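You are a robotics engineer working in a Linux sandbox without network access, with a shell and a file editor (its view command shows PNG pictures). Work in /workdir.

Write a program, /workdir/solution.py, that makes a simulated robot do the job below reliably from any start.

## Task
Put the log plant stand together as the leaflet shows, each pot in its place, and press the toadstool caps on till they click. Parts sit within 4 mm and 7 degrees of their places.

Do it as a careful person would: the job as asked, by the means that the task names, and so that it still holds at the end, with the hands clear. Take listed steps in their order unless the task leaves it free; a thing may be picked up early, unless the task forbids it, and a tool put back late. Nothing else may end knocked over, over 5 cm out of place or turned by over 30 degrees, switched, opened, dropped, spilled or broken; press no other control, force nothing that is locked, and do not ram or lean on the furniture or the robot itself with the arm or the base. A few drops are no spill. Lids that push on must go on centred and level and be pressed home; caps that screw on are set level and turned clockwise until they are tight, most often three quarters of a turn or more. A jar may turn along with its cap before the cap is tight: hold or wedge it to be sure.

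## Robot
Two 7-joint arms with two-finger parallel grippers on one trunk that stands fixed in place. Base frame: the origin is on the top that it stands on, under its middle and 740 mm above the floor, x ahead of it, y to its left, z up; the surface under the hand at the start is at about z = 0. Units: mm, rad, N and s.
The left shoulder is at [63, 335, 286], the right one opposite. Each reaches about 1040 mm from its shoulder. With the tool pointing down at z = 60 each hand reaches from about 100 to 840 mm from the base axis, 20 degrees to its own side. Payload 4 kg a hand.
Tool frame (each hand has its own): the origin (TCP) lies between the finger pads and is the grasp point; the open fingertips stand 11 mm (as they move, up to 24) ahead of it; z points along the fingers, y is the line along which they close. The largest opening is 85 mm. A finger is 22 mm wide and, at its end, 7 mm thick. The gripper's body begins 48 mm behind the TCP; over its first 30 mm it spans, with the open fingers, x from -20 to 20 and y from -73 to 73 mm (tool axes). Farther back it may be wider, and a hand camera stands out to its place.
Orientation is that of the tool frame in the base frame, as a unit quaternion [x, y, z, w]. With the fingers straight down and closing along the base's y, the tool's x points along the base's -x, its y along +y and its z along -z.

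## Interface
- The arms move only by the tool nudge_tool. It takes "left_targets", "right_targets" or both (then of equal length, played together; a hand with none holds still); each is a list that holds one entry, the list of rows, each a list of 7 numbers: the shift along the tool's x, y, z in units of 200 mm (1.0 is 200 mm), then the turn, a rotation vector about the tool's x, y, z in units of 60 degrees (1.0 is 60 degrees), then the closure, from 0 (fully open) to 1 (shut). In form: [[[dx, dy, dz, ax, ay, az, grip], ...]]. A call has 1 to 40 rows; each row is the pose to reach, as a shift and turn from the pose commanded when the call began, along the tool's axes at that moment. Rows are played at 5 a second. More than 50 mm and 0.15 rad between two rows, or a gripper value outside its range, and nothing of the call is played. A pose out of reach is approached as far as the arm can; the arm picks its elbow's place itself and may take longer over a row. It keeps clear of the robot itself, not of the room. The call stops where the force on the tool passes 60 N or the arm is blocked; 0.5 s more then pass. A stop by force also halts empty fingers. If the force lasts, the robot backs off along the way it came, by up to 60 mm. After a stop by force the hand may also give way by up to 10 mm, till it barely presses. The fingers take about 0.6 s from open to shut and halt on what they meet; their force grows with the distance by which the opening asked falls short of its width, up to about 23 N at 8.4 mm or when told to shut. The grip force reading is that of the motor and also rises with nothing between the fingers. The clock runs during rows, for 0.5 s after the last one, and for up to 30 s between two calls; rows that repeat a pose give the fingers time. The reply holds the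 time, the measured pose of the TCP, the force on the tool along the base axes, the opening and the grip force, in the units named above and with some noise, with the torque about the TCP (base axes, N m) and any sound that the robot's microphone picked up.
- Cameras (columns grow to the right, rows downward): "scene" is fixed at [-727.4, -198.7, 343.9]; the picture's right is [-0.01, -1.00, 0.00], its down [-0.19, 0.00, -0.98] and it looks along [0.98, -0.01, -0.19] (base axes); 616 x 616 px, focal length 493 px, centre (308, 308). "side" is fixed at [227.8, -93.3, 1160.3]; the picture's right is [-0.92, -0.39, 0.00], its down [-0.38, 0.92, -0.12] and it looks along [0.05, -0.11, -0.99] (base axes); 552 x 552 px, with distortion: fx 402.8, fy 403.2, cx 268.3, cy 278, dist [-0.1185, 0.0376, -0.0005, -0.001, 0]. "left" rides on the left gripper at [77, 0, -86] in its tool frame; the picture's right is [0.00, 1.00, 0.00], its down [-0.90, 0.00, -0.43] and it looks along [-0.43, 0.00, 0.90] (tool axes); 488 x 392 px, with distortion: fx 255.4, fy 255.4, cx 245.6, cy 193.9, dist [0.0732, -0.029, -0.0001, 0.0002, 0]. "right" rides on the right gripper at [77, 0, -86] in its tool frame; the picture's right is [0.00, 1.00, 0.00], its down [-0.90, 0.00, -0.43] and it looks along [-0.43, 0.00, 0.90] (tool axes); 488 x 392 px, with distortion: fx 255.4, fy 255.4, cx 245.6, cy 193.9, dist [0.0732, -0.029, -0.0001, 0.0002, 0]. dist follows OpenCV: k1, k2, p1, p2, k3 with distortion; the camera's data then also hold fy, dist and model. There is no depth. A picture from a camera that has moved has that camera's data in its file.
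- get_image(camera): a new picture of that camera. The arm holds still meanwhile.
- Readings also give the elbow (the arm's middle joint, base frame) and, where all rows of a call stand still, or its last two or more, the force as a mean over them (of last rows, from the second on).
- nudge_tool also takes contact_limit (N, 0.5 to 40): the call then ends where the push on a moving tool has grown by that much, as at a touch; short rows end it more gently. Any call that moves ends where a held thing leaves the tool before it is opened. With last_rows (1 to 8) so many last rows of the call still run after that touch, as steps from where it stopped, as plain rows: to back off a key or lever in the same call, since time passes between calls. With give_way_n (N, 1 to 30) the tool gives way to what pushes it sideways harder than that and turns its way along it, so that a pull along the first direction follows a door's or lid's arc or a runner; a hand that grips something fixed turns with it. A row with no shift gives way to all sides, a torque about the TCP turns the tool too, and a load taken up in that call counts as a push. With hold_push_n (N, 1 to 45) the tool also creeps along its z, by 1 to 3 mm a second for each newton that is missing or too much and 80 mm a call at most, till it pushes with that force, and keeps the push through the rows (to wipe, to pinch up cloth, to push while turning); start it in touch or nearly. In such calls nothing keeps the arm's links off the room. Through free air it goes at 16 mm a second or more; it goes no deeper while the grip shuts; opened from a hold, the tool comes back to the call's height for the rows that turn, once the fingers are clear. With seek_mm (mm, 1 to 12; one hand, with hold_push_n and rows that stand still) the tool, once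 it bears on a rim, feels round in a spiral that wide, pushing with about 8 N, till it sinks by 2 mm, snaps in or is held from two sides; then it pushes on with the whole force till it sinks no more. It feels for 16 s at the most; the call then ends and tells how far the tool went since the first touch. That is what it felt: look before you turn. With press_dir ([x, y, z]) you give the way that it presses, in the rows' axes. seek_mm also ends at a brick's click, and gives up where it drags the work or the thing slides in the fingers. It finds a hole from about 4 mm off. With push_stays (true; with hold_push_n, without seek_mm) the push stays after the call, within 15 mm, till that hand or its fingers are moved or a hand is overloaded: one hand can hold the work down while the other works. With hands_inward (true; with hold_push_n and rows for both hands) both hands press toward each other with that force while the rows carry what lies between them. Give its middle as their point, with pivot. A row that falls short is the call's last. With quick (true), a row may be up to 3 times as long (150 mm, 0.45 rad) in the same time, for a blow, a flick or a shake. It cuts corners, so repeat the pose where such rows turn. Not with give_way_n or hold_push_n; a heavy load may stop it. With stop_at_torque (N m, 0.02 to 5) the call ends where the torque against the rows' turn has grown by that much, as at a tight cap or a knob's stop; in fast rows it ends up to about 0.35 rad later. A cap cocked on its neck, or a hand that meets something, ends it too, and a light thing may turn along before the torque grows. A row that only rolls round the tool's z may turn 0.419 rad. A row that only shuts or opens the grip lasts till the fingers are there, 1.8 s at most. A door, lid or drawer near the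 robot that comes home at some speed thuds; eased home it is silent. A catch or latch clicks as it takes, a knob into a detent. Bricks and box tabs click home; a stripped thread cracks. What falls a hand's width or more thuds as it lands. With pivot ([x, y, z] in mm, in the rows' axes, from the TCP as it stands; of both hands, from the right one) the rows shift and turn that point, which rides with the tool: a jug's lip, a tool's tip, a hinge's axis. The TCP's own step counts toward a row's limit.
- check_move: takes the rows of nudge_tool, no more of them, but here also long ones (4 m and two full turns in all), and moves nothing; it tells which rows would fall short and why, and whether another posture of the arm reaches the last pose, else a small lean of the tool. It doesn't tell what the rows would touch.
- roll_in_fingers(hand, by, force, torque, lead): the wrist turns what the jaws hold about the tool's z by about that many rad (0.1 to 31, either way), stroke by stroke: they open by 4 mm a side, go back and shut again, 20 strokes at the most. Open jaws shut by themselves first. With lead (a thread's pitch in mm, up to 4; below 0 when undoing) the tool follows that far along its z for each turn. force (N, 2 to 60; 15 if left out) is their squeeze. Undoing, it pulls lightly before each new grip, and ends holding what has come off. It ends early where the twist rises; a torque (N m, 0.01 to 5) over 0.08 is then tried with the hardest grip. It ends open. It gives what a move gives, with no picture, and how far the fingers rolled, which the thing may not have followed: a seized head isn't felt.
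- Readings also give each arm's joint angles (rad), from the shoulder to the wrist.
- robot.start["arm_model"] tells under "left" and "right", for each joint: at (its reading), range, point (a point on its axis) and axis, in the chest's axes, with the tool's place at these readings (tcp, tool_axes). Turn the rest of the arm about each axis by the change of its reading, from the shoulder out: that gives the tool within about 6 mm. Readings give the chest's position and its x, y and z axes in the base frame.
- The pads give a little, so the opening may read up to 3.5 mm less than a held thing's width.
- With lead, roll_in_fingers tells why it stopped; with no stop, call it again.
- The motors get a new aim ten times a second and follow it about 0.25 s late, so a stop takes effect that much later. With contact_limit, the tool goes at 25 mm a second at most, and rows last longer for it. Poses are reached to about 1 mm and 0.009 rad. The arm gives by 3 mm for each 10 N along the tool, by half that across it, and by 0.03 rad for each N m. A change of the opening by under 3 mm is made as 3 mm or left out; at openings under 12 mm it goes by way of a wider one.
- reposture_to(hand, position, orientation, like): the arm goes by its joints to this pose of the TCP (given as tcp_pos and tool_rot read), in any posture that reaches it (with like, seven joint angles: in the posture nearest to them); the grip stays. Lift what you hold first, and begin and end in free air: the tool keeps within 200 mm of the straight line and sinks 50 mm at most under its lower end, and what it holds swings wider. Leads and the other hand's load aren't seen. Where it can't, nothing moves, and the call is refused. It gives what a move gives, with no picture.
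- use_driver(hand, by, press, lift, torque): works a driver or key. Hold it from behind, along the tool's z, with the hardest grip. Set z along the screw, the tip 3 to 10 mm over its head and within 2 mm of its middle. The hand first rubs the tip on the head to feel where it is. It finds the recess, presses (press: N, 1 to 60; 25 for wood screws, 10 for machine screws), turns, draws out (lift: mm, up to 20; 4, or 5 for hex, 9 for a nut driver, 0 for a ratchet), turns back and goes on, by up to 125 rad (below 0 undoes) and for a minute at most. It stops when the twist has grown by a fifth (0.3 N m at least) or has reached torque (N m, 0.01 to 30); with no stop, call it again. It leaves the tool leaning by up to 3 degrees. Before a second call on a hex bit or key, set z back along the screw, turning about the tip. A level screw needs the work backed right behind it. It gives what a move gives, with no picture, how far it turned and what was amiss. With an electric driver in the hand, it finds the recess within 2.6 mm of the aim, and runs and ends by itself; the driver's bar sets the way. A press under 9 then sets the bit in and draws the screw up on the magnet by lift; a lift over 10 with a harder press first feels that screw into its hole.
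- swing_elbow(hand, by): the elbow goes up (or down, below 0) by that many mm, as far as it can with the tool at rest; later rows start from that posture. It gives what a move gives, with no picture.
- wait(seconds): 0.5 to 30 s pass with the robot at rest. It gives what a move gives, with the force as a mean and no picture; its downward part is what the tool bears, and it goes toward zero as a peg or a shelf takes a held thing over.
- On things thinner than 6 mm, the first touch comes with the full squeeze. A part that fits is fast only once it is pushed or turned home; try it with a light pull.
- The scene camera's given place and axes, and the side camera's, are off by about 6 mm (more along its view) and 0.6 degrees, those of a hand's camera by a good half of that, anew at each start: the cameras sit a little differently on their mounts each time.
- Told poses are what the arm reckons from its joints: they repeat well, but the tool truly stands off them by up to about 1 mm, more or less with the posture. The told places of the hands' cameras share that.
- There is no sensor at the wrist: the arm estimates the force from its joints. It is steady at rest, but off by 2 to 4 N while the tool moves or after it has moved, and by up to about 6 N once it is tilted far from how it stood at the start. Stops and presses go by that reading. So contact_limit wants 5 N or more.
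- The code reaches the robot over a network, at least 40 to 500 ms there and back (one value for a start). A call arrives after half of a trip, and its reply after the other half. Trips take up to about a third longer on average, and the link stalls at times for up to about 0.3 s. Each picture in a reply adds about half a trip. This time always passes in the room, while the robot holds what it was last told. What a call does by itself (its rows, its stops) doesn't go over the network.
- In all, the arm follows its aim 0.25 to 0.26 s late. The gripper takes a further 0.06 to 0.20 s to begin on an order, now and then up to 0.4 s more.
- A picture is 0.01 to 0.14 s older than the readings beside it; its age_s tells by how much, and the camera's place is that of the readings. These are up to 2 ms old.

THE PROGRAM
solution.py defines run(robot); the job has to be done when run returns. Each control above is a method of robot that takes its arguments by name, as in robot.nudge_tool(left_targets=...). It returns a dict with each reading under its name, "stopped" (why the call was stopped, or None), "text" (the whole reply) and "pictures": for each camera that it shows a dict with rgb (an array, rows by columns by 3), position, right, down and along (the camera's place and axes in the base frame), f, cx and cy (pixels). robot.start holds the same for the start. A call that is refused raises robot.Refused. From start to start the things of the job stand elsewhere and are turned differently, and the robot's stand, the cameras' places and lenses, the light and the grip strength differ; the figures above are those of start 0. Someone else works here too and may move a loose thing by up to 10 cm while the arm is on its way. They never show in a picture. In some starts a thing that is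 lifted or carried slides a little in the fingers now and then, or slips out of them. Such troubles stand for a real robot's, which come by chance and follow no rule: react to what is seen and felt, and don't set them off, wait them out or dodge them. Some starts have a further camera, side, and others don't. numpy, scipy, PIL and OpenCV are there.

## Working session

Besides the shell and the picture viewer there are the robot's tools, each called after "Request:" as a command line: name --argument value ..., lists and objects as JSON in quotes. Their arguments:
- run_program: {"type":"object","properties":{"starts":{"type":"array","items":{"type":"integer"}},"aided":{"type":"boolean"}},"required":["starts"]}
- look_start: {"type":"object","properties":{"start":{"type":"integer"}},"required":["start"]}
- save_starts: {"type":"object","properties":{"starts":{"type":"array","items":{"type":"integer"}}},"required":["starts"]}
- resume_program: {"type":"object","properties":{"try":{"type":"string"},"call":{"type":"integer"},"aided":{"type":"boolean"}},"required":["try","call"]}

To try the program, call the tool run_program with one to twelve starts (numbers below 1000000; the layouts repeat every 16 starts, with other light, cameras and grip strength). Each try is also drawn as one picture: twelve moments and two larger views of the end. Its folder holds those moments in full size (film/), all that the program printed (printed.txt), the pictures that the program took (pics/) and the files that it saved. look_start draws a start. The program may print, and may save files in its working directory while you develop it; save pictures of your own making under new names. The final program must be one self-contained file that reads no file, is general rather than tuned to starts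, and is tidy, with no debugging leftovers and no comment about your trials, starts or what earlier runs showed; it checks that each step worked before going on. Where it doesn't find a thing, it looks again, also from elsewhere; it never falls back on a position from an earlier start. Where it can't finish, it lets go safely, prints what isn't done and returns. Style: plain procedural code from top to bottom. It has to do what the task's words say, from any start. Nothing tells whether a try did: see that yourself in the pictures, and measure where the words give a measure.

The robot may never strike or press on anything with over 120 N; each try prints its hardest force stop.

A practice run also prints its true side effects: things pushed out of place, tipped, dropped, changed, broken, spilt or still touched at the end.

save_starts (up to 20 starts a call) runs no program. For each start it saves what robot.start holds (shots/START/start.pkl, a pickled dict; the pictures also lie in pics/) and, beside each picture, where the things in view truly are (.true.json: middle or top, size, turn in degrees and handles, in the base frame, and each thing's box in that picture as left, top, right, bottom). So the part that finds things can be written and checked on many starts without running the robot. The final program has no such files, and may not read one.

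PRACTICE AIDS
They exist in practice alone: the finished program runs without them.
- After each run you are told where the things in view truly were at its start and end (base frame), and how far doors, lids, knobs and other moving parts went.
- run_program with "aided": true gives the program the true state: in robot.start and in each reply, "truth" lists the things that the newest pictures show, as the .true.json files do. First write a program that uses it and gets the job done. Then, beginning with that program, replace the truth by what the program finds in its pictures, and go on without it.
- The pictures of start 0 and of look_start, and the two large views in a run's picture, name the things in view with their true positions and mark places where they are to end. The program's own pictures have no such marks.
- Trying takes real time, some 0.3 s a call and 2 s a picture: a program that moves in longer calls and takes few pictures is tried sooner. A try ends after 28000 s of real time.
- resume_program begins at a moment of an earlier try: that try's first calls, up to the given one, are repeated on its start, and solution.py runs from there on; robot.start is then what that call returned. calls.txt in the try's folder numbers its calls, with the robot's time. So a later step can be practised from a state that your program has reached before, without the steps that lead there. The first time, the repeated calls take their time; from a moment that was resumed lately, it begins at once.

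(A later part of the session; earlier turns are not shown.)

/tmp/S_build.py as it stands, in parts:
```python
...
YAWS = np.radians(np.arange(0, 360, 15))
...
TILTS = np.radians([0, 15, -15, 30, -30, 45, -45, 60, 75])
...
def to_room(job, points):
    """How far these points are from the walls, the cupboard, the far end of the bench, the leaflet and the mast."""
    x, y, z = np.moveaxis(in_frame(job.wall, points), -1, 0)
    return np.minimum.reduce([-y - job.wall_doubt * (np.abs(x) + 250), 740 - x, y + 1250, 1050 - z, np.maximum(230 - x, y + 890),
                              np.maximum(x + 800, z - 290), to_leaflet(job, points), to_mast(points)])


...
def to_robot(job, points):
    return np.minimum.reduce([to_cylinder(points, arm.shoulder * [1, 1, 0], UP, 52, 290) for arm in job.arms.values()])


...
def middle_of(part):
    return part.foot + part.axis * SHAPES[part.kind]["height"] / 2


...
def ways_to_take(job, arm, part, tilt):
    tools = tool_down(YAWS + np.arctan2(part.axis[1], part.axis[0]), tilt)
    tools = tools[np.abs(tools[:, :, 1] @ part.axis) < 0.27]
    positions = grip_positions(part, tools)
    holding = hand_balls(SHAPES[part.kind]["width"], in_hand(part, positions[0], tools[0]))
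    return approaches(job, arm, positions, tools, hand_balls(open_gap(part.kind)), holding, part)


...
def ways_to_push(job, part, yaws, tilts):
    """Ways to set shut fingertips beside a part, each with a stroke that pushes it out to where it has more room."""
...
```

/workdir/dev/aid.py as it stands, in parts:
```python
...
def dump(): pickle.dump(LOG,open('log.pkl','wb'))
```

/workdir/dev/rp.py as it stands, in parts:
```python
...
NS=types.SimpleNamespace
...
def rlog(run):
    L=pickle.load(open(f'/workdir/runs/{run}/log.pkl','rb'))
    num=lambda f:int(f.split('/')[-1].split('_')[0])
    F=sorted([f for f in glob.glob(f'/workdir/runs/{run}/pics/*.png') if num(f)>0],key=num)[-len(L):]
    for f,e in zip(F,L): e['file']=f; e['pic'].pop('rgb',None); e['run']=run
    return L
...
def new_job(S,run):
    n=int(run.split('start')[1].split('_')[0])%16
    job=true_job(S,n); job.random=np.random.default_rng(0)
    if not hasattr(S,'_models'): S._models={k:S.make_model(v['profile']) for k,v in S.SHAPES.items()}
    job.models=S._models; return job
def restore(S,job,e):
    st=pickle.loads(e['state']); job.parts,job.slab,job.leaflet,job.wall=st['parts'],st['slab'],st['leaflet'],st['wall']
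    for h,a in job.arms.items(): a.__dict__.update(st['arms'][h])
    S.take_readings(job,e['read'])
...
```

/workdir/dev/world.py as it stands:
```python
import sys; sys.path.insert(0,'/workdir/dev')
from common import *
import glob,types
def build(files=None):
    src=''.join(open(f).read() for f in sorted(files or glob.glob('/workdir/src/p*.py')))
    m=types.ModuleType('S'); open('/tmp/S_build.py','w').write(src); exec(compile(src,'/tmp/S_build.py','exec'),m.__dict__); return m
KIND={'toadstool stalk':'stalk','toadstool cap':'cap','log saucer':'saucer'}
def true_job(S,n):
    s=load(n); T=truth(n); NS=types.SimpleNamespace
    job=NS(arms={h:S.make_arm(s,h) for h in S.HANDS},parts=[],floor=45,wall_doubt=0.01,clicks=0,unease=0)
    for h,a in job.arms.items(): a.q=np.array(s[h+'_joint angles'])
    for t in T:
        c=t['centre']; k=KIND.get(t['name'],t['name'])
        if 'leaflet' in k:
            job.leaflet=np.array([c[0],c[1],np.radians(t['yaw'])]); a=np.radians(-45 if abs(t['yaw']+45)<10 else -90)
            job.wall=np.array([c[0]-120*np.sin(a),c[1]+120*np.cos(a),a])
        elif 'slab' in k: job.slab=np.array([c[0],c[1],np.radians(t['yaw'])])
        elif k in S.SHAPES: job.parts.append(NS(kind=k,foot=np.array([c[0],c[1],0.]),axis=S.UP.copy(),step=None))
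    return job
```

```bash
cd /workdir; cat dev/mc.py dev/stuck.py; grep -n -B3 -A3 "INJECT" runs/018_start66/printed.txt | cut -c1-220| head -60; sed -n 515,535p runs/018_start66/printed.txt | cut -c1-220; tail -n +1 runs/018_start66/printed.txt | grep -v '^$' | tail -30 | cut -c1-200
```

```text
"""Monte Carlo of the planner and the job's logic with a kinematic mock: python mc.py first last [drop probability]"""
import sys; sys.path.insert(0,'/workdir/dev')
from world import *
import time,copy,traceback
NS=types.SimpleNamespace
np.set_printoptions(linewidth=220,suppress=True,precision=2)
def simulate(seed,pdrop,verbose=False,S=None):
    S=S or build(); n=seed%16; rng=np.random.default_rng(seed+1000); UP=S.UP
    W=true_job(S,n); start=load(n); ev=[]; st=NS(t=0.,moved=False,drop_in=None,minc=99,push=None)
    W.parts=[S.make_part(p.kind,p.foot) for p in W.parts]
    say=lambda *a:(ev.append(' '.join(map(str,a))),verbose and print(*a))
    victim=None if rng.random()<0.3 else W.parts[rng.integers(13)]
    def room(part,W=W):
        b=np.array(S.part_balls(part)); c=b[:,:3]
        but=[part]+([W.slab] if S.floor_of(part)>10 else [])
        y=S.in_frame(W.wall,c)[:,1]
        return (np.minimum.reduce([S.to_work(W,c,but),S.to_room(W,c)+W.wall_doubt*300,S.to_robot(W,c),y+800])-b[:,3]).min()
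    def shove():
        for k in range(200):
            d=rng.uniform(40,100)*S.ring(1,rng.uniform(0,7))[0]
            if victim is None:
                old=W.slab; W.slab=old+[d[0],d[1],rng.normal(0,0.05)]
                rim=S.on_table(W.slab,S.slab_outline()[0]*1.08,10)
                if min(S.to_work(W,rim,[W.slab]).min(),S.to_room(W,rim).min(),S.to_robot(W,rim).min())>5: return say('SLAB moved',old,W.slab)
                W.slab=old
            else:
                old=victim.foot; victim.foot=old+d
                if room(victim)>8: return say('moved',victim.kind,old,victim.foot)
                victim.foot=old
    def land(kind,xy,axis,far):
        for k in range(300):
            if axis is None:
                rests=list(S.SHAPES[kind]['rests'])[1:]; tilt=0 if rng.random()<0.25 else np.radians(rests[rng.integers(len(rests))])
                ax=np.sin(tilt)*S.ring(1,rng.uniform(0,7))[0]+np.cos(tilt)*UP
            else: ax=axis
            mid=np.append(xy+rng.normal(0,(12+k)*(far>0)+k/3,2),0); z=27*(S.to_slab(W,mid)<-5)
            p=S.make_part(kind,mid-ax*[1,1,0]*S.SHAPES[kind]['height']/2+(z+S.foot_height(kind,ax))*UP,ax)
            if room(p)>0: break
        if far and z==0:
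            lying=abs(ax[2])<0.5; way=np.cross(UP,ax)*rng.choice([-1,1]) if lying else S.ring(1,rng.uniform(0,7))[0]
            for k in range(int(rng.exponential(100 if lying else 40)/2)):
                p.foot=p.foot+2*way
                if room(p)<0: p.foot=p.foot-2*way; break
        W.parts.append(p); say('  lands',kind,S.middle_of(p).round(),'tilt',round(np.degrees(np.arccos(ax[2]))),'room',round(room(p)))
    def set_q(job,arm,q):
        st.t+=np.abs(q-arm.q).max()/0.33
        arm.q=q; tcp,rot=(a[0] for a in S.forward(arm,q)[:2]); arm.position,arm.rot=tcp,rot
    def maybe_drop(job,arm):
        if arm.held is not None and st.drop_in is not None:
            st.drop_in-=1
            if st.drop_in<0:
                st.drop_in=None; arm.gap=0; say('DROP',arm.held.kind,arm.position.round()); land(arm.held.kind,arm.position[:2],None,1); return True
    def slide(job,arm,position=None,tool=None,closure=None,step=40,dwell=0,**o):
        position=arm.aim if position is None else position; tool=arm.aim_rot if tool is None else tool
        q=arm.q; a=arm.position
        for t in np.linspace(0,1,2+int(np.linalg.norm(position-a)/25))[1:]: q,ok=S.follow(arm,q,a+t*(position-a),tool)
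        if not ok[0] or S.joint_room(arm,q)[0]<0: say('UNREACHED',position,q)
        up=position[2]-a[2]
        set_q(job,arm,q[0]); arm.aim,arm.aim_rot=position,tool; st.t+=1.5
        if step==3 and o.get('contact_limit')==8:
            p=min([p for p in W.parts if p.step is None],key=lambda p:S.to_part(a*[1,1,0]+UP*(S.floor_of(p)+8),p)); W.parts=[x for x in W.parts if x is not p]
            say('PUSH',p.kind,S.middle_of(p).round(),(position-a).round()); land(p.kind,(S.middle_of(p)+(position-a)*55/65)[:2],p.axis,0)
        if closure is not None:
            arm.closure=closure; arm.gap=85*(1-closure)
            if closure==1 and st.taking is not None:
                p=st.taking; st.taking=None; arm.gap=S.SHAPES[p.kind]['width']; W.parts=[x for x in W.parts if x is not p]
                st.drop_in=rng.choice([0,0,0,1,2]) if rng.random()<pdrop else None
        if arm.held is None and arm.gap==0 and o.get('contact_limit')==10: job.clicks+=1
        lost=up>30 and arm.gap>3 and maybe_drop(job,arm)
        return dict(stopped='the held thing left the tool' if lost else None,text='')
    def run_path(job,arm,path):
        arm.clear_z=0; balls=S.hand_balls(arm.gap,arm.held)
        for q in path:
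            W.arms=job.arms; W.floor=0; qs=S.between(arm.q,q,0.05); c=S.clearance(W,arm,qs,balls).min()
            st.minc=min(st.minc,c)
            if c<-5: say('NEAR',arm.hand,round(c))
            set_q(job,arm,q); arm.aim,arm.aim_rot=arm.position,arm.rot; st.t+=1.5
            if maybe_drop(job,arm): raise S.Setback('left the hand')
        return True
    def sync(job):
        job.slab=W.slab.copy(); job.parts=[]
        for p in W.parts:
            k=copy.copy(p); k.true=p; job.parts.append(k)
    def get_bearings(job):
        job.leaflet,job.wall=W.leaflet,W.wall; job.wall_doubt=0.01; job.slab=W.slab.copy()
        for h in (300,170):
            for arm in job.arms.values():
                v=S.look_round(job,[arm],S.on_table(job.slab,(0,0),27),h)
                if len(v)<3: say('cal views',arm.hand,h,len(v))
            sync(job); job.floor=45
        if victim is None: shove(); sync(job)
    def take_stock(job):
        v=S.look_round(job,job.arms.values(),S.on_table(job.slab,(0,0),70),340,tilt=-0.3)
        if not v: raise S.Setback('no camera gets to the slab')
        clicked={p.step for p in job.parts if p.clicked}
        sync(job)
        for p in job.parts: p.clicked=p.step in clicked
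        job.vain_searches=9
    def sight(job,arm,part):
        t=getattr(part,'true',None)
        if t is victim and t is not None and not st.moved: st.moved=True; shove()
        t=min([p for p in W.parts if p.kind==part.kind and p.step is None],key=lambda p:np.linalg.norm(S.middle_of(p)-S.middle_of(part)))
        if np.linalg.norm(S.middle_of(t)-S.middle_of(part))>12 or t.axis@part.axis<0.95: raise S.Setback('not where it was')
        part.foot,part.axis=t.foot,t.axis; st.taking=t if sys._getframe(1).f_code.co_name=='take' else None
        return True
    st.taking=None; st.stuck=0
    real_release=S.release
    def release(job,arm):
        h=S.held_part(arm); last=job.parts[-1]; st.drop_in=None
        if last.step is not None: W.parts.append(S.make_part(h.kind,last.foot,UP,last.step))
        else:
            lean=np.degrees(np.arccos(np.clip(h.axis[2],-1,1))); sh=S.SHAPES[h.kind]
            tip=68 if h.kind in('cap','saucer') else np.degrees(np.arctan2(sh['profile'][0][0],sh['height']*0.45))-3
            say('SETDOWN',h.kind,S.middle_of(h).round(),'lean',round(lean),'tool',round(np.degrees(np.arccos(np.clip(-arm.rot[2,2],-1,1)))))
            t=np.radians(0 if lean<tip else list(sh['rests'])[-1]); land(h.kind,S.middle_of(h)[:2],np.sin(t)*S.unit(h.axis*[1,1,0]+[1e-6,0,0])+np.cos(t)*UP,0)
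        real_release(job,arm)
    def fit_held(job,arm,view,freedom):
        p=S.held_part(arm); p.edges=p.merit=1; return p
    def take_readings(job,reply):
        if reply is start:
            real_tr(job,reply); st.job=job
    real_tr=S.take_readings; real_fp=S.find_path; stats=NS(fail=0,n=0)
    def find_path(job,arm,goal,alone=False):
        t=time.time(); p=real_fp(job,arm,goal,alone); stats.n+=1; stats.fail+=p is None
        if p is None and time.time()-t>0.1:
            say('nopath',arm.hand,alone,arm.q,goal)
            pickle.dump((n,job.parts,job.slab,job.floor,{h:(a.q,a.gap,a.held) for h,a in job.arms.items()},arm.hand,goal,alone),open('/tmp/nopath.pkl','ab'))
        return p
    real_fetch=S.fetch
    def fetch(job,step):
        st.taking=None
        if verbose: print('fetch',step,S.STEPS[step])
        try: return real_fetch(job,step)
        except S.Setback as e:
            if 'no hand' in str(e):
                j=NS(**{k:v for k,v in vars(job).items() if k!='robot'}); pickle.dump((j,step),open('/tmp/stuck/%d.pkl'%seed,'wb'))
                st.stuck+=1
                if st.stuck>=3: job.unease=99
            raise
    new=dict(slide=slide,run_path=run_path,get_bearings=get_bearings,take_stock=take_stock,sight=sight,release=release,fit_held=fit_held,take_readings=take_readings,
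             look=lambda job,c:NS(),track_slab=lambda *a:0,is_seated=lambda *a:True,make_model=lambda p:None,find_path=find_path,fetch=fetch,
             print=lambda *a:say(*a))
    old={k:S.__dict__.get(k) for k in new}; S.__dict__.update(new); t=time.process_time()
    try: S.run(NS(start=start,wait=lambda seconds:None,Refused=KeyError))
    except Exception: say('CRASH',traceback.format_exc())
    S.__dict__.update(old)
    order=[p.step for p in W.parts if p.step is not None]
    ok=ev[-1].startswith('The plant') and order==list(range(13))
    print('OK  ' if ok else 'FAIL',seed,'t %.0f cpu %.0f minc %.0f paths %d/%d'%(st.t,time.process_time()-t,st.minc,stats.fail,stats.n),*['%s %d'%(k,sum(e.startswith(k) for e in ev)) for k in('DROP','SETDOWN','PUSH','Setback: no','Setback: there','NEAR','UNREACHED','SLAB')],flush=True)
    if not ok or any(e.startswith(('NEAR','UNREACHED')) for e in ev):
        for e in ev[:40]: print('        ',e)
    return st.job,ok
if __name__=='__main__':
    S=build()
    for seed in range(int(sys.argv[1]),int(sys.argv[2])): simulate(seed,float(sys.argv[3]),len(sys.argv)>4,S)
"""top views of stuck states: python stuck.py [seeds]"""
from world import *
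import os
np.set_printoptions(linewidth=220,suppress=True,precision=2)
S=build()
seeds=sys.argv[1:] or sorted(f[:-4] for f in os.listdir('/tmp/stuck'))
ims=[]
for seed in seeds:
    job,step=pickle.load(open(f'/tmp/stuck/{seed}.pkl','rb'))
    wanted=[p for p in job.parts if p.step is None and p.kind==S.STEPS[step][0]]
    c=S.middle_of(wanted[0]); R=220; N=330
    xs,ys=np.meshgrid(np.linspace(c[0]-R,c[0]+R,N),np.linspace(c[1]+R,c[1]-R,N))
    im=np.full((N,N,3),255,np.uint8)
    for z in (12,35,55,80,110,150):
        P=np.stack([xs,ys,0*xs+z],-1)
        im[S.to_room(job,P)<=0.1]=(200-z,200-z,255-z); im[S.to_robot(job,P)<0]=(90,90,90); im[S.to_work(job,P,wanted)<0]=(220-z,190-z,150-z)
    for z in (5,12,20,35,55,80,110):
        for w in wanted: im[S.to_part(np.stack([xs,ys,0*xs+z],-1),w)<0]=(255,0,0)
    cv2.putText(im,f'{seed} {wanted[0].kind} {np.degrees(np.arccos(wanted[0].axis[2])):.0f} {c.round()}',(3,14),0,0.42,(0,0,0),1); ims.append(im)
    if len(sys.argv)>1:
        for part in wanted:
            print(seed,part.kind,part.foot,part.axis,'takes',[[len(S.ways_to_take(job,a,part,t)) for t in S.TILTS] for a in job.arms.values()],'push',len(S.ways_to_push(job,part)))
sheet(ims,5,'/workdir/view/v.png')
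379->> seat 2 left pic 81
380-    296 repos l 513.2 [148.7, -184.7, 132.8] F [-0.5, 1.2, -1.2] gap 38.9 35.5 0.01   
381-    297 nudge l 515.0 [149.3, -185.6, 133.0] F [-0.3, 1.9, 0.0] gap 38.9 36.1    
382:INJECT cap [ 140. -196.  123.] lean 37.0
383-    298 nudge l 516.2 [149.7, -185.2, 133.0] F [-0.2, 1.4, 0.6] gap 84.7 0.1   ['heard: thud'] 
384-    299 nudge l 517.6 [149.6, -185.3, 132.9] F [-0.2, 1.6, 0.6] gap 0.0 29.3    
385-Setback: injected drop of the cap
--
2051-    1286 repos l 2139.9 [96.9, 553.1, 411.5] F [1.7, -0.3, 1.5] gap 0.0 28.7 0.04   
2052-    1287 repos l 2141.3 [15.3, 585.6, 379.6] F [0.9, 0.7, 1.6] gap 0.0 28.5 0.04   
2053-    1288 nudge r 2142.8 [57.4, 77.2, 129.6] F [1.2, 1.8, 0.9] gap 34.8 35.9    
2054:INJECT short log [ 59.  80. 114.] lean 25.0
2055-    1289 nudge r 2143.9 [57.3, 77.3, 129.4] F [0.5, 2.2, 1.0] gap 85.2 0.1    
2056-    1290 nudge r 2145.3 [57.3, 77.3, 129.3] F [0.5, 2.2, 1.0] gap 0.0 28.1    
2057-Setback: injected drop of the short log
--
2231-    1409 nudge r 2350.4 [277.6, 3.3, 129.7] F [-0.9, 2.6, -0.5] gap 33.6 36.0    
2232->> seat 4 right pic 438
2233-    1410 nudge r 2351.8 [278.1, 3.5, 129.5] F [1.0, 1.6, 0.8] gap 33.6 35.6    
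2234:INJECT short log [280.   6. 113.] lean 26.0
2235-    1411 nudge r 2353.2 [278.2, 3.5, 129.5] F [1.0, 1.8, 0.8] gap 84.7 0.0    
2236-    1412 nudge r 2354.6 [278.2, 3.5, 129.4] F [1.0, 1.8, 0.7] gap 0.0 29.1    
2237-Setback: injected drop of the short log
  slab [ 315.51 -217.7    -0.78] err [ 0.5 -0.7  0.1] n [62] sh [0.87] cpu 0.0
    fit 2 moved [-0.2 -0.1  0. ] cap mid [ 236. -175.   73.] tilt 0 e1.41 c0.63 s1.0 err [-0.6 -0.1 -1. ] tilt 0
    fit 5 moved [-0.4 -0.5  0. ] cap mid [ 236. -176.   73.] tilt 4 e1.42 c0.66 s1.0 err [-0.8 -0.5 -1. ] tilt 0
  is_seated True cap mid [ 237. -175.   73.] tilt 0 err [-0.3 -0.  -1. ] tilt 0
>> press pic 110
    388 nudge l 647.7 [241.6, -172.1, 179.0] F [0.5, 0.4, -0.7] gap 0.0 28.0    
    389 repos l 649.3 [236.6, -175.3, 197.2] F [0.8, 1.5, -0.7] gap 0.0 28.7 0.01   
  way 704 ('left', 'tilt', 0, 'cost', 1.7, 'lift', 90) cpu 0.0
    390 nudge l 650.3 [237.0, -175.0, 131.7] F [0.9, 2.1, 0.4] gap 0.0 28.4    
  slab [ 315.6  -217.7    -0.78] err [ 0.6 -0.7  0. ] n [67] sh [0.97] cpu 0.0
    fit 2 moved [-0.3 -0.3  0. ] cap mid [ 236. -175.   73.] tilt 0 e1.18 c0.64 s0.8 err [-0.5 -0.2 -1. ] tilt 0
    fit 5 moved [-0.1 -0.7  0.5] cap mid [ 237. -176.   74.] tilt 4 e1.16 c0.66 s0.8 err [-0.3 -0.6 -0.5] tilt 0
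  is_seated True cap mid [ 237. -175.   73.] tilt 0 err [-0.2  0.1 -1. ] tilt 0
    392 nudge l 651.2 [237.1, -175.2, 115.5] F [1.2, 0.6, 0.9] gap 0.0 29.3    
    393 nudge l 653.0 [237.2, -176.0, 108.0] F [-0.6, 2.0, 8.4] gap 0.0 28.1  {'contact_limit': 10}  
    394 nudge l 653.8 [237.4, -176.2, 108.0] F [-1.1, 2.3, 11.6] gap 0.0 28.7    
    395 nudge l 654.6 [237.0, -176.5, 107.9] F [-0.7, 3.8, 16.3] gap 0.0 28.4    
    396 nudge l 655.4 [237.0, -176.5, 107.8] F [-1.1, 4.1, 19.4] gap 0.0 28.3    
    397 nudge l 656.3 [237.0, -177.0, 107.0] F [-1.9, 5.4, 23.2] gap 0.0 28.5   ['heard: snap'] 
    398 nudge l 657.4 [236.6, -174.3, 197.5] F [-0.2, 0.8, -0.2] gap 0.0 28.7    
>> fetch 3 ('cap', 'right', 63) pic 111
  way 0 None cpu 0.0
  plan_grips 0 cpu 0.2
  way 0 None cpu 0.0
  way 0 None cpu 0.0
  way 0 None cpu 0.0
  plan_grips 2089 cpu 0.7
    1397 repos r 2333.9 [238.9, -14.4, 116.1] F [0.7, 2.3, 2.1] gap 49.2 0.1 0.03   
    1398 repos r 2336.3 [228.6, -27.7, 106.7] F [-0.9, 2.9, 0.9] gap 49.2 0.0 0.02   
    1399 repos r 2338.7 [236.8, -33.4, 103.6] F [-1.7, 2.8, -0.1] gap 49.2 0.0 0.01   
    1400 repos r 2341.1 [256.4, -23.4, 109.7] F [-1.1, 1.9, -0.1] gap 49.2 0.0 0.01   
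    1401 repos r 2343.5 [278.1, 3.6, 130.2] F [-0.8, 2.3, -0.1] gap 49.2 0.2 0.01   
  way 2089 ('right', 'tilt', -15, 'cost', 4.2, 'lift', 90) cpu 0.0
    best moved [-0.2  0.2  0. ] short log mid [275.  -0.  24.] tilt 0 e1.21 c0.74 s1.0 err [ 0.1 -0.2 -0.5] tilt 0
    1403 nudge r 2344.7 [277.7, 3.9, 85.1] F [-0.2, 2.5, 0.8] gap 49.2 0.1    
    best moved [ 0.2 -0.2  0. ] short log mid [275.  -0.  24.] tilt 0 e1.28 c0.67 s1.0 err [ 0.3 -0.3 -0.5] tilt 0
    1405 nudge r 2347.7 [277.8, 3.8, 39.5] F [-0.6, 3.1, 0.1] gap 49.2 0.0  {'contact_limit': 10}  
    best moved [0.1 0.3 0. ] short log mid [275.  -0.  24.] tilt 0 e1.20 c0.54 s1.0 err [ 0.5 -0.1 -0.5] tilt 0
    1407 nudge r 2349.1 [278.0, 4.2, 40.6] F [-0.2, 3.6, 2.9] gap 33.6 35.5    
    fit 2 moved [ 0.3 -0.1  0. ] short log mid [276.  -0.  24.] tilt 0 e0.77 c0.47 s1.0 err [-0.3 -0.2 -0.5] tilt 1
    1409 nudge r 2350.4 [277.6, 3.3, 129.7] F [-0.9, 2.6, -0.5] gap 33.6 36.0    
>> seat 4 right pic 438
    1410 nudge r 2351.8 [278.1, 3.5, 129.5] F [1.0, 1.6, 0.8] gap 33.6 35.6    
INJECT short log [280.   6. 113.] lean 26.0
    1411 nudge r 2353.2 [278.2, 3.5, 129.5] F [1.0, 1.8, 0.8] gap 84.7 0.0    
    1412 nudge r 2354.6 [278.2, 3.5, 129.4] F [1.0, 1.8, 0.7] gap 0.0 29.1    
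Setback: injected drop of the short log
>> recover pic 438
    1413 wait r 2357.2 [278.2, 3.5, 129.4] F [1.0, 1.8, 0.8] gap 0.0 28.7  {'seconds': 2}  
Not done: cap (right peg), short log (short peg), medium log (medium peg), tall log (tall peg), saucer (short peg), saucer (medium peg), saucer (tall peg), blue pot (short peg), white pot (medium peg)
REAL 2142 CPU 242 pics 438 MB 363
```

```bash
cd /workdir/dev; cat > h1.py <<'E'
from rp import *
S=build()
for run,idx,kind in (('018_start66',110,'cap'),('018_start72',128,'stalk')):
    L=rlog(run); job=new_job(S,run); restore(S,job,L[idx+ (21 if kind=='cap' else 0)]); job.wall_doubt=0.01
    job.parts=[p for p in job.parts]
    st=pickle.loads(L[idx]['state'])
    restore(S,job,L[idx])
    for p in job.parts:
        if p.step is None and p.kind==kind: print(run,p.kind,p.foot,p.axis,S.middle_of(p), 'robot',S.to_robot(job,S.middle_of(p)),'room',S.to_room(job,S.middle_of(p)))
    print([ (h,a.shoulder) for h,a in job.arms.items()], job.wall, job.slab)
E
python h1.py; grep -n "FOUND" -A2 ../runs/018_start72/printed.txt | sed -n 1,40p | cut -c1-200;  grep -n "FOUND" -A2 ../runs/018_start66/printed.txt | sed -n 1,30p | cut -c1-200
```

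```text
018_start66 cap [  70.04 -284.24   -0.  ] [0. 0. 1.] [  70.04 -284.24   10.  ] robot -4.98530020192122 room 226.1741120353685
[('left', array([ 59.93, 329.81, 285.8 ])), ('right', array([  60.07, -330.19,  285.8 ]))] [556.75 206.41  -0.79] [ 315.51 -217.7    -0.78]
018_start72 stalk [ 89.25 -37.02  12.6 ] [ 0.15  0.98 -0.12] [ 92.55 -15.43   9.93] robot 264.3400117349623 room 43.82368539942762
[('left', array([ 59.83, 329.91, 285.7 ])), ('right', array([  59.97, -330.09,  285.7 ]))] [581.3  113.85  -0.76] [ 305.98 -192.39   -0.76]
99:  FOUND cpu 5.9 missing [] visited [] hunches []
100->> look_round pic 23
101-    78 repos r 146.1 [417.4, -460.8, 380.2] F [-1.3, 0.2, -1.1] gap 85.1 0.0 0.04   
--
232:  FOUND cpu 10.8 missing ['stalk'] visited [] hunches [[187.0, -34.0, 9.0], [187.0, -34.0, 9.0], [187.0, -34.0, 9.0]]
233->> look_round pic 51
234-    174 repos r 312.6 [439.9, -330.9, 380.0] F [0.2, -0.8, -0.8] gap 85.1 0.1 0.03   
--
250:  FOUND cpu 3.3 missing [] visited [[187. -34.   9.]] hunches [] 
251-      stalk mid [186. -34.   9.] tilt 97 e0.54 c0.91 s3.0 err [ 0.5  1.  -1. ] tilt 96
252->> fetch 0 ('stalk', 'left', 27) pic 54
--
375:  FOUND cpu 14.1 missing ['stalk'] visited [] hunches [[186.0, -35.0, 9.0], [187.0, -35.0, 8.0], [187.0, -34.0, 6.0]]
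376->> look_round pic 77
377-    263 repos l 473.3 [115.6, -116.0, 242.2] F [-0.8, -2.0, 0.7] gap 0.0 20.4 0.02   
--
397:  FOUND cpu 4.8 missing ['stalk'] visited [[186. -35.   9.]] hunches [[93.0, -16.0, 9.0], [93.0, -15.0, 10.0], [91.0, -15.0, 9.0]] 
398-      stalk mid [186. -34.  10.] tilt 97 e0.51 c0.87 s3.0 err [ 0.1  0.9 -0.4] tilt 96
399->> look_round pic 80
--
415:  FOUND cpu 3.4 missing [] visited [[ 93. -16.   9.]] hunches [] 
416-      stalk mid [186. -34.  10.] tilt 97 e0.51 c0.87 s3.0 err [ 0.1  0.9 -0.4] tilt 96 
417-      stalk mid [ 93. -16.   9.] tilt 98 e0.48 c0.79 s2.7 err [ 0.   0.3 -0.6] tilt 96
--
551:  FOUND cpu 13.8 missing ['stalk'] visited [] hunches [[-151.0, -114.0, 9.0], [-151.0, -114.0, 10.0], [-152.0, -114.0, 9.0]]
552->> look_round pic 109
553-    373 repos l 676.7 [186.9, 97.9, 336.7] F [-1.7, -1.6, -1.5] gap 34.7 0.1 0.02   
--
583:  FOUND cpu 8.2 missing ['stalk'] visited [[-151. -114.    9.]] hunches [[92.0, -16.0, 9.0], [92.0, -16.0, 10.0], [92.0, -16.0, 9.0]] 
584-      stalk mid [-152. -115.   10.] tilt 98 e0.58 c0.81 s3.0 err [-0.   0.4 -0.3] tilt 96
585->> look_round pic 112
--
600:  FOUND cpu 3.5 missing [] visited [[ 92. -16.   9.]] hunches [] 
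601-      stalk mid [-152. -115.   10.] tilt 98 e0.58 c0.81 s3.0 err [-0.   0.4 -0.3] tilt 96 
602-      stalk mid [ 93. -15.  10.] tilt 97 e0.50 c0.76 s2.9 err [-0.5  0.6 -0.1] tilt 96
--
802:  FOUND cpu 12.6 missing ['stalk'] visited [] hunches [[93.0, -16.0, 9.0], [93.0, -16.0, 8.0], [93.0, -16.0, 8.0]]
803->> look_round pic 150
804-    528 repos l 957.0 [198.6, 27.2, 229.4] F [-0.8, 0.4, -0.9] gap 34.7 0.1 0.06   
--
104:  FOUND cpu 6.3 missing [] visited [] hunches []
105->> look_round pic 23
106-    83 repos r 152.0 [336.3, -313.1, 320.0] F [-0.2, 0.6, 0.9] gap 85.2 0.0 0.01   
--
252:  FOUND cpu 7.6 missing [] visited [] hunches []
253->> look_round pic 55
254-    209 repos r 386.2 [333.0, -345.0, 244.2] F [-0.2, 1.9, 0.5] gap 85.2 0.0 0.05   
--
479:  FOUND cpu 6.0 missing [] visited [] hunches []
480->> fetch 2 ('cap', 'left', 63) pic 102
481-  way 0 None cpu 0.0
--
630:  FOUND cpu 5.2 missing [] visited [] hunches []
631->> fetch 3 ('cap', 'right', 63) pic 130
632-  way 0 None cpu 0.0
--
740:  FOUND cpu 7.0 missing ['cap'] visited [] hunches [[85.0, -284.0, 22.0], [86.0, -285.0, 19.0]]
741->> look_round pic 152
742-    522 repos r 861.7 [404.6, -105.3, 294.4] F [-0.3, 2.8, 0.7] gap 85.2 0.0 0.02   
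--
748:  FOUND cpu 3.2 missing [] visited [[  85. -284.   22.]] hunches [] 
749-      cap mid [  90. -277.   20.] tilt 94 e0.95 c0.38 s2.8 err [ 1.5 -0.1  0.8] tilt 90
750->> fetch 3 ('cap', 'right', 63) pic 153
--
843:  FOUND cpu 7.0 missing ['cap'] visited [] hunches [[91.0, -278.0, 19.0]]
844->> look_round pic 173
845-    580 repos r 962.5 [498.8, -172.2, 306.7] F [2.4, 1.6, 0.9] gap 85.2 0.0 0.01   
--
851:  FOUND cpu 2.4 missing [] visited [[  91. -278.   19.]] hunches [] 
852-      cap mid [  90. -278.   19.] tilt 94 e0.91 c0.51 s2.4 err [ 0.8 -0.8 -0. ] tilt 89
```

```bash
cd /workdir/dev; cat > h1.py <<'E'
from rp import *
S=build()
for run,idx,kind in (('018_start66',153,'cap'),('018_start72',129,'stalk')):
    L=rlog(run); job=new_job(S,run); job.wall_doubt=0.01
    restore(S,job,L[idx])
    for p in job.parts:
        if p.step is None: print('   ',p.kind,S.middle_of(p).round(),p.axis)
    for p in job.parts:
        if p.step is None and p.kind==kind:
            print(run,p.kind,p.foot,p.axis,S.middle_of(p), 'robot',S.to_robot(job,S.middle_of(p)),'room',S.to_room(job,S.middle_of(p)))
            print('takes',[[len(S.ways_to_take(job,a,p,t)) for t in S.TILTS] for a in job.arms.values()])
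            for yaws, tilts in ((S.YAWS[::6], S.TILTS[:5]), (S.YAWS[::2], S.TILTS[1:8])):
                print('push',len(S.ways_to_push(job,p,yaws,tilts)))
    pickle.dump((NS(**{k:v for k,v in vars(job).items() if k!='robot'}),3 if kind=='cap' else 1),open(f'/tmp/st_{run}.pkl','wb'))
E
python h1.py; sed -n 417,470p ../runs/018_start72/printed.txt | cut -c1-200; grep -n -A22 "fetch 1 .* pic 129" ../runs/018_start72/printed.txt | cut -c1-200
```

```text
    tall log [179. 170.  59.] [0. 0. 1.]
    medium log [ 78. 204.  42.] [0. 0. 1.]
    short log [55. 74. 25.] [0. 0. 1.]
    saucer [ 461. -388.   11.] [0. 0. 1.]
    saucer [ 300. -392.   11.] [0. 0. 1.]
    saucer [ 479. -236.   11.] [0. 0. 1.]
    orange pot [ 614. -147.   25.] [0. 0. 1.]
    blue pot [ 609. -368.   25.] [0. 0. 1.]
    white pot [ 725. -217.   25.] [0. 0. 1.]
    cap [  90. -277.   20.] [ 0.44  0.9  -0.08]
018_start66 cap [  86.1  -286.06   20.53] [ 0.44  0.9  -0.08] [  90.49 -277.11   19.76] robot 9.177265057686526 room 218.4204602587265
takes [[0, 0, 0, 0, 0, 0, 0, 0, 0], [0, 0, 0, 0, 0, 0, 0, 0, 0]]
push 0
push 0
    saucer [ 465. -347.   11.] [0. 0. 1.]
    tall log [223. 172.  59.] [0. 0. 1.]
    cap [ 257. -348.   10.] [0. 0. 1.]
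    saucer [ 601. -250.   11.] [0. 0. 1.]
    saucer [ 398. -538.   11.] [0. 0. 1.]
    cap [ 146. -123.   10.] [0. 0. 1.]
    medium log [83. 56. 42.] [0. 0. 1.]
    short log [131. -13.  25.] [0. 0. 1.]
    orange pot [ 486. -164.   25.] [0. 0. 1.]
    blue pot [ 291. -428.   25.] [0. 0. 1.]
    white pot [ 728. -358.   25.] [0. 0. 1.]
    stalk [ 93. -15.  10.] [ 0.15  0.98 -0.12]
018_start72 stalk [ 89.25 -37.02  12.6 ] [ 0.15  0.98 -0.12] [ 92.55 -15.43   9.93] robot 264.3400117349623 room 43.82368539942762
takes [[0, 0, 0, 0, 0, 0, 0, 0, 0], [0, 0, 0, 0, 0, 0, 0, 0, 0]]
push 0
push 0
      stalk mid [ 93. -16.   9.] tilt 98 e0.48 c0.79 s2.7 err [ 0.   0.3 -0.6] tilt 96
>> fetch 0 ('stalk', 'left', 27) pic 83
  way 0 None cpu 0.0
  way 0 None cpu 0.0
  way 0 None cpu 0.0
  way 0 None cpu 0.0
  plan_grips 750 cpu 0.4
    284 nudge l 517.0 [91.2, -40.2, 174.8] F [-0.9, 0.1, -0.9] gap 34.7 0.0    
    285 repos l 519.2 [148.7, -36.5, 142.1] F [-0.4, -0.8, -0.9] gap 34.7 0.0 0.05   
    286 repos l 521.4 [188.6, -33.4, 117.7] F [-0.6, -1.2, -0.5] gap 34.7 0.0 0.06   
  way 750 ('left', 'tilt', -15, 'cost', 15.9, 'lift', 90) cpu 0.0
    best moved [ 1.  -0.3 -0.2] stalk mid [187. -34.   9.] tilt 97 e0.54 c0.90 s1.0 err [ 1.1  0.6 -0.6] tilt 96
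    288 nudge l 523.1 [189.1, -33.1, 59.0] F [0.4, -0.2, -0.4] gap 34.7 0.1    
    best moved [ 0.8  0.5 -0.3] stalk mid [188. -34.   9.] tilt 95 e0.67 c0.87 s1.0 err [ 1.9  1.  -0.8] tilt 96
    290 nudge l 525.6 [190.1, -33.4, 26.9] F [-1.3, -2.1, -0.7] gap 34.7 0.0  {'contact_limit': 10}  
    best moved [-0.1 -0.5  0.6] stalk mid [188. -34.  10.] tilt 95 e0.84 c0.48 s1.0 err [ 1.8  0.6 -0.2] tilt 96
    292 nudge l 527.2 [190.0, -33.4, 27.0] F [-1.2, -2.1, -0.8] gap 22.1 25.3    
    fit 5 moved [-0.6 -0.3  0.1] stalk mid [187. -35.  10.] tilt 96 e0.69 c0.23 s1.0 err [ 1.1  0.4 -0.1] tilt 97
    294 nudge l 528.7 [190.2, -33.1, 118.6] F [-0.1, -0.8, -1.1] gap 22.1 25.0    
>> set_down pic 87
    fit 1 moved [0.  0.  0.2] stalk mid [187. -34. 102.] tilt 96 e0.69 c0.31 s1.0 err [1.2 0.9 0.7] tilt 97
    fit 3 moved [ 1.5  0.5 -1.1] stalk mid [189. -34. 100.] tilt 97 e0.70 c0.33 s1.0 err [ 2.7  1.4 -0.7] tilt 97
    296 repos l 532.8 [194.2, 150.1, 332.6] F [-0.9, -1.3, -0.6] gap 22.1 25.2 0.02   
    297 repos l 535.5 [-128.6, 111.0, 343.7] F [0.8, -1.8, -2.0] gap 22.1 24.6 0.05   
    298 repos l 538.1 [-147.5, 57.8, 307.2] F [1.1, -0.4, -1.3] gap 22.1 24.7 0.07   
    299 repos l 540.7 [-152.7, 4.1, 249.8] F [0.1, -0.1, -0.2] gap 22.1 24.8 0.05   
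    300 repos l 543.3 [-144.3, -44.2, 187.8] F [-1.3, -1.3, -0.8] gap 22.1 25.0 0.02   
    301 repos l 545.9 [-128.0, -86.0, 138.1] F [-1.3, -1.0, -0.9] gap 22.1 24.9 0.02   
    302 repos l 548.5 [-120.9, -123.9, 109.4] F [0.1, 2.2, -0.1] gap 22.1 24.7 0.02   
  way 34 ('left', 'tilt', 75, 'cost', 4.5, 'lift', 90) cpu 0.7
    303 nudge l 549.5 [-121.4, -123.9, 44.8] F [-2.3, -1.0, -1.6] gap 22.1 24.8    
    304 nudge l 551.8 [-120.6, -123.7, 28.9] F [-0.5, 0.4, -1.1] gap 22.1 24.4  {'contact_limit': 7}  STOP stopped in row 8 (left hand): contact
    305 nudge l 553.0 [-120.5, -123.9, 29.2] F [0.3, -0.5, 1.1] gap 34.7 0.0    
    306 nudge l 554.2 [-121.4, -123.3, 109.5] F [2.8, 1.2, -0.9] gap 34.7 0.0    
    best moved [-12.9   5.4 -12.8] stalk mid [-117. -123.    9.] tilt 78 e0.10 c-0.53 s0.9 err [34.8 -7.9 -0.8] tilt 96
Setback: the stalk is not where it was
>> recover pic 89
    308 wait r 557.5 [417.0, -459.6, 380.4] F [-1.4, -0.8, -1.5] gap 0.0 20.1  {'seconds': 2}  
>> take_stock pic 89
>> look_round pic 89
    309 repos r 559.4 [370.1, -279.9, 345.2] F [-1.7, -0.6, -0.8] gap 0.0 20.6 0.05   
    310 repos r 561.1 [257.0, -184.8, 280.7] F [-0.2, -1.0, 1.0] gap 0.0 20.6 0.06   
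    312 repos r 564.0 [276.3, -176.9, 291.3] F [-0.8, -0.5, -0.1] gap 0.0 19.9 0.01   
    313 repos r 566.4 [300.4, -172.7, 294.0] F [-0.8, 0.1, 0.5] gap 0.0 20.3 0.15   
    314 repos r 569.0 [325.6, -171.4, 290.4] F [-1.0, 0.1, 0.2] gap 0.0 20.2 0.02   
    315 repos r 571.5 [351.1, -171.7, 280.5] F [-1.5, -0.3, 0.3] gap 0.0 20.0 0.02   
    317 repos r 573.5 [335.2, -151.4, 280.9] F [-0.8, 0.1, -0.6] gap 0.0 19.7 0.03   
  slab [ 305.84 -191.05   -0.75] err [-0.2 -0.1  0.1] n [144 144 144] sh [0.51 0.69 0.67] cpu 0.0
>> survey pic 92
  least_seen [ 655. -344.   15.] 0.85
    319 repos r 575.6 [508.9, -202.0, 288.0] F [-1.1, 1.2, 0.3] gap 0.0 20.2 0.04   
    320 repos r 577.4 [652.6, -344.8, 294.5] F [-0.4, -0.5, 0.2] gap 0.0 20.3 0.02   
  least_seen [ 92. 153.  15.] 0.85
    322 repos l 579.7 [-147.7, -34.8, 161.2] F [-1.2, -0.1, -1.6] gap 34.7 0.0 0.01   
698:>> fetch 1 ('stalk', 'right', 27) pic 129
699-  way 0 None cpu 0.0
700-  way 0 None cpu 0.0
701-  way 0 None cpu 0.0
702-  way 0 None cpu 0.0
703-  plan_grips 0 cpu 0.1
704-  way 0 None cpu 0.0
705-  way 0 None cpu 0.0
706-  way 0 None cpu 0.0
707-Setback: no hand gets at the stalk
708->> recover pic 129
709-    469 wait r 855.9 [227.6, -147.2, 146.9] F [-1.3, 0.3, -0.4] gap 34.7 0.1  {'seconds': 2}  
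710->> take_stock pic 129
711->> look_round pic 129
712-    470 repos r 858.1 [352.6, -181.0, 280.2] F [-1.0, 1.3, -1.3] gap 34.7 0.2 0.02   
713-    472 repos r 860.2 [339.7, -158.8, 279.7] F [0.2, 0.4, -0.1] gap 34.7 0.0 0.02   
714-    474 repos r 863.1 [280.4, -169.3, 275.9] F [0.1, -0.4, 0.5] gap 34.7 0.1 0.03   
715-    475 repos r 865.7 [258.4, -179.1, 279.9] F [-0.2, -0.3, 0.6] gap 34.7 0.1 0.01   
716-  slab [ 306.06 -191.3    -0.75] err [ 0.1 -0.3 -0.3] n [138 136 141] sh [0.7  0.65 0.58] cpu 0.0
717-    fit 2 moved [-0.1  0.2  0. ] stalk mid [ 226. -151.   49.] tilt 0 e0.54 c-0.12 s3.0 err [-0.1  0.3  0. ] tilt 0
718-    fit 5 moved [0.  0.4 0.3] stalk mid [ 226. -150.   49.] tilt 2 e0.54 c-0.11 s3.0 err [0.  0.5 0.3] tilt 0
719-  is_seated True stalk mid [ 226. -151.   49.] tilt 0 err [0.  0.1 0. ] tilt 0
720->> survey pic 132
```

```bash
cd /workdir; grep -n -B12 "Setback: the stalk is not where it was" runs/018_start67/printed.txt | cut -c1-200 | head -90
```

```text
174-  way 0 None cpu 0.0
175-  plan_grips 1537 cpu 0.7
176-    133 repos l 249.3 [131.5, 80.9, 481.3] F [2.5, 0.6, -2.0] gap 85.1 0.0 0.01   
177-    134 repos l 251.4 [-49.0, 87.1, 415.3] F [1.1, -0.2, -0.6] gap 85.1 0.1 0.03   
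178-    135 repos l 252.6 [-69.9, 104.6, 380.0] F [2.2, 0.3, -1.0] gap 85.1 0.1 0.05   
179-    136 repos r 254.9 [259.0, 178.8, 118.7] F [-0.1, -0.4, -1.1] gap 35.3 0.1 0.02   
180-  way 1537 ('right', 'tilt', -15, 'cost', 4.6, 'lift', 90) cpu 0.2
181-    best moved [0.1 0.2 0. ] stalk mid [264. 180.  22.] tilt 0 e0.54 c0.42 s1.0 err [-0.3  0.3 -0. ] tilt 0
182-    138 nudge r 257.0 [258.9, 178.6, 79.8] F [1.9, 0.3, -1.0] gap 35.3 0.0    
183-    best moved [ 0.1 -0.   0. ] stalk mid [264. 180.  22.] tilt 0 e0.67 c-0.12 s1.0 err [-0.2  0.2 -0. ] tilt 0
184-    140 nudge r 260.2 [259.1, 179.5, 28.8] F [1.0, 0.2, -0.3] gap 35.3 0.1  {'contact_limit': 10}  
185-    best moved [ 0.2 -0.2  0. ] stalk mid [264. 180.  22.] tilt 0 e0.82 c-0.63 s1.0 err [ 0. -0. -0.] tilt 0
186:Setback: the stalk is not where it was
--
286-  way 0 None cpu 0.0
287-  way 0 None cpu 0.0
288-  plan_grips 1538 cpu 0.8
289-    214 repos r 391.2 [566.9, -148.5, 220.0] F [1.5, -1.3, 0.0] gap 35.3 0.2 0.03   
290-    215 repos r 393.2 [409.2, 84.9, 164.2] F [0.0, -0.5, -1.1] gap 35.3 0.0 0.04   
291-    216 repos r 394.9 [259.2, 179.0, 118.7] F [1.8, -0.8, -0.3] gap 35.3 0.1 0.03   
292-  way 1538 ('right', 'tilt', -15, 'cost', 4.7, 'lift', 90) cpu 0.1
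293-    best moved [-0.3  0.1  0. ] stalk mid [264. 180.  22.] tilt 0 e0.53 c0.47 s1.0 err [-0.3  0.4 -0. ] tilt 0
294-    218 nudge r 396.7 [259.0, 179.4, 79.7] F [1.1, 0.2, -0.2] gap 35.3 0.2    
295-    best moved [ 0.2 -0.   0. ] stalk mid [264. 180.  22.] tilt 0 e0.64 c-0.19 s1.0 err [-0.2  0.4 -0. ] tilt 0
296-    220 nudge r 399.9 [259.2, 179.2, 29.0] F [1.0, 1.0, 0.0] gap 35.3 0.0  {'contact_limit': 10}  
297-    best moved [-0.1 -0.4  0. ] stalk mid [264. 180.  22.] tilt 0 e0.82 c-0.55 s1.0 err [-0.3 -0.1 -0. ] tilt 0
298:Setback: the stalk is not where it was
--
387-  way 0 None cpu 0.0
388-  way 0 None cpu 0.0
389-  way 0 None cpu 0.0
390-  way 0 None cpu 0.0
391-  plan_grips 1932 cpu 1.2
392-    285 repos l 511.0 [131.1, 86.7, 366.1] F [2.2, -0.4, -1.6] gap 85.1 0.1 0.01   
393-    286 repos l 513.0 [-70.2, 135.3, 405.9] F [1.0, 0.7, -0.6] gap 85.1 0.0 0.03   
394-    287 repos l 514.3 [-138.9, 162.5, 380.1] F [1.7, -0.4, 0.4] gap 85.1 0.0 0.03   
395-    288 repos r 516.5 [412.4, -36.7, 207.4] F [0.5, -0.9, -1.1] gap 35.3 0.1 0.01   
396-    289 repos r 518.7 [259.7, 178.5, 119.4] F [2.1, -0.2, -1.1] gap 35.3 0.0 0.03   
397-  way 1932 ('right', 'tilt', 15, 'cost', 5.5, 'lift', 90) cpu 0.3
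398-    best moved [1.  0.7 0. ] stalk mid [265. 181.  22.] tilt 0 e0.30 c0.26 s1.0 err [ 0.7  1.  -0. ] tilt 0
399:Setback: the stalk is not where it was
--
495-    356 repos r 635.8 [469.8, -47.5, 234.9] F [1.0, -0.1, -0.3] gap 35.3 0.1 0.01   
496-    357 repos r 638.5 [447.4, -3.1, 208.3] F [0.3, -0.8, -0.2] gap 35.3 0.0 0.01   
497-    358 repos r 641.2 [417.6, 43.7, 183.4] F [-0.2, 1.3, -0.9] gap 35.3 0.0 0.01   
498-    359 repos r 643.9 [376.7, 91.6, 159.6] F [1.4, -0.1, 0.8] gap 35.3 0.0 0.02   
499-    360 repos r 646.6 [324.4, 136.8, 138.2] F [1.1, 0.0, -1.3] gap 35.3 0.1 0.02   
500-    361 repos r 649.3 [259.6, 178.2, 119.3] F [2.3, -0.3, -0.3] gap 35.3 0.1 0.01   
501-  way 1936 ('right', 'tilt', -15, 'cost', 5.2, 'lift', 90) cpu 0.1
502-    best moved [ 0.  -0.4  0. ] stalk mid [264. 180.  22.] tilt 0 e0.56 c0.33 s1.0 err [-0.1  0.2 -0. ] tilt 0
503-    363 nudge r 650.5 [260.0, 177.8, 80.6] F [1.9, -0.7, -1.2] gap 35.3 0.0    
504-    best moved [0.7 0.7 0. ] stalk mid [265. 181.  22.] tilt 0 e0.78 c-0.12 s1.0 err [ 0.6  0.9 -0. ] tilt 0
505-    365 nudge r 653.8 [260.0, 178.6, 28.9] F [1.3, 1.0, -0.9] gap 35.3 0.0  {'contact_limit': 10}  
506-    best moved [-1.3 -1.1  0. ] stalk mid [263. 180.  22.] tilt 0 e0.90 c-0.67 s1.0 err [-0.7 -0.3 -0. ] tilt 0
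507:Setback: the stalk is not where it was
--
602-  FOUND cpu 7.9 missing [] visited [] hunches []
603->> fetch 1 ('stalk', 'right', 27) pic 139
604-  way 0 None cpu 0.0
605-  way 0 None cpu 0.0
606-  way 0 None cpu 0.0
607-  way 0 None cpu 0.0
608-  plan_grips 1928 cpu 1.1
609-    438 repos r 778.0 [147.0, 7.7, 287.3] F [1.3, -0.6, -1.1] gap 35.3 0.1 0.01   
610-    439 repos r 780.5 [214.3, 99.1, 218.0] F [0.4, 0.1, -0.6] gap 35.3 0.0 0.01   
611-    440 repos r 782.9 [259.4, 177.5, 118.7] F [1.4, -0.9, -1.1] gap 35.3 0.1 0.01   
612-  way 1928 ('right', 'tilt', 15, 'cost', 5.4, 'lift', 90) cpu 0.0
613-    best moved [0.5 1.  0. ] stalk mid [264. 181.  22.] tilt 0 e0.28 c0.19 s1.0 err [ 0.1  0.9 -0. ] tilt 0
614:Setback: the stalk is not where it was
--
704-  way 0 None cpu 0.0
705-  way 0 None cpu 0.0
706-  way 0 None cpu 0.0
707-  plan_grips 1944 cpu 1.2
708-    504 repos r 896.6 [460.0, 89.9, 264.4] F [0.3, -1.0, -0.2] gap 35.3 0.1 0.01   
709-    505 repos r 898.8 [259.1, 178.7, 119.0] F [1.3, -0.3, -0.3] gap 35.3 0.1 0.0   
710-  way 1944 ('right', 'tilt', -15, 'cost', 5.2, 'lift', 90) cpu 0.1
711-    best moved [0.3 0.4 0. ] stalk mid [264. 180.  22.] tilt 0 e0.55 c0.14 s1.0 err [ 0.1  0.2 -0. ] tilt 0
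712-    507 nudge r 900.0 [259.9, 179.5, 80.5] F [1.2, -0.1, -0.7] gap 35.3 0.1    
713-    best moved [0.9 0.2 0. ] stalk mid [265. 180.  22.] tilt 0 e0.66 c-0.42 s1.0 err [ 1.   0.4 -0. ] tilt 0
714-    509 nudge r 903.3 [260.1, 178.9, 29.2] F [0.7, -0.4, 1.1] gap 35.3 0.0  {'contact_limit': 10}  
715-    best moved [-0.4 -0.6  0. ] stalk mid [265. 180.  22.] tilt 0 e0.79 c-0.72 s1.0 err [ 0.6 -0.2 -0. ] tilt 0
716:Setback: the stalk is not where it was
--
803-  way 0 None cpu 0.0
804-  way 0 None cpu 0.0
805-  way 0 None cpu 0.0
806-  way 0 None cpu 0.0
807-  plan_grips 1538 cpu 0.8
808-    572 repos r 1012.1 [260.5, 178.3, 118.4] F [1.7, 0.1, -1.6] gap 35.3 0.1 0.01   
```

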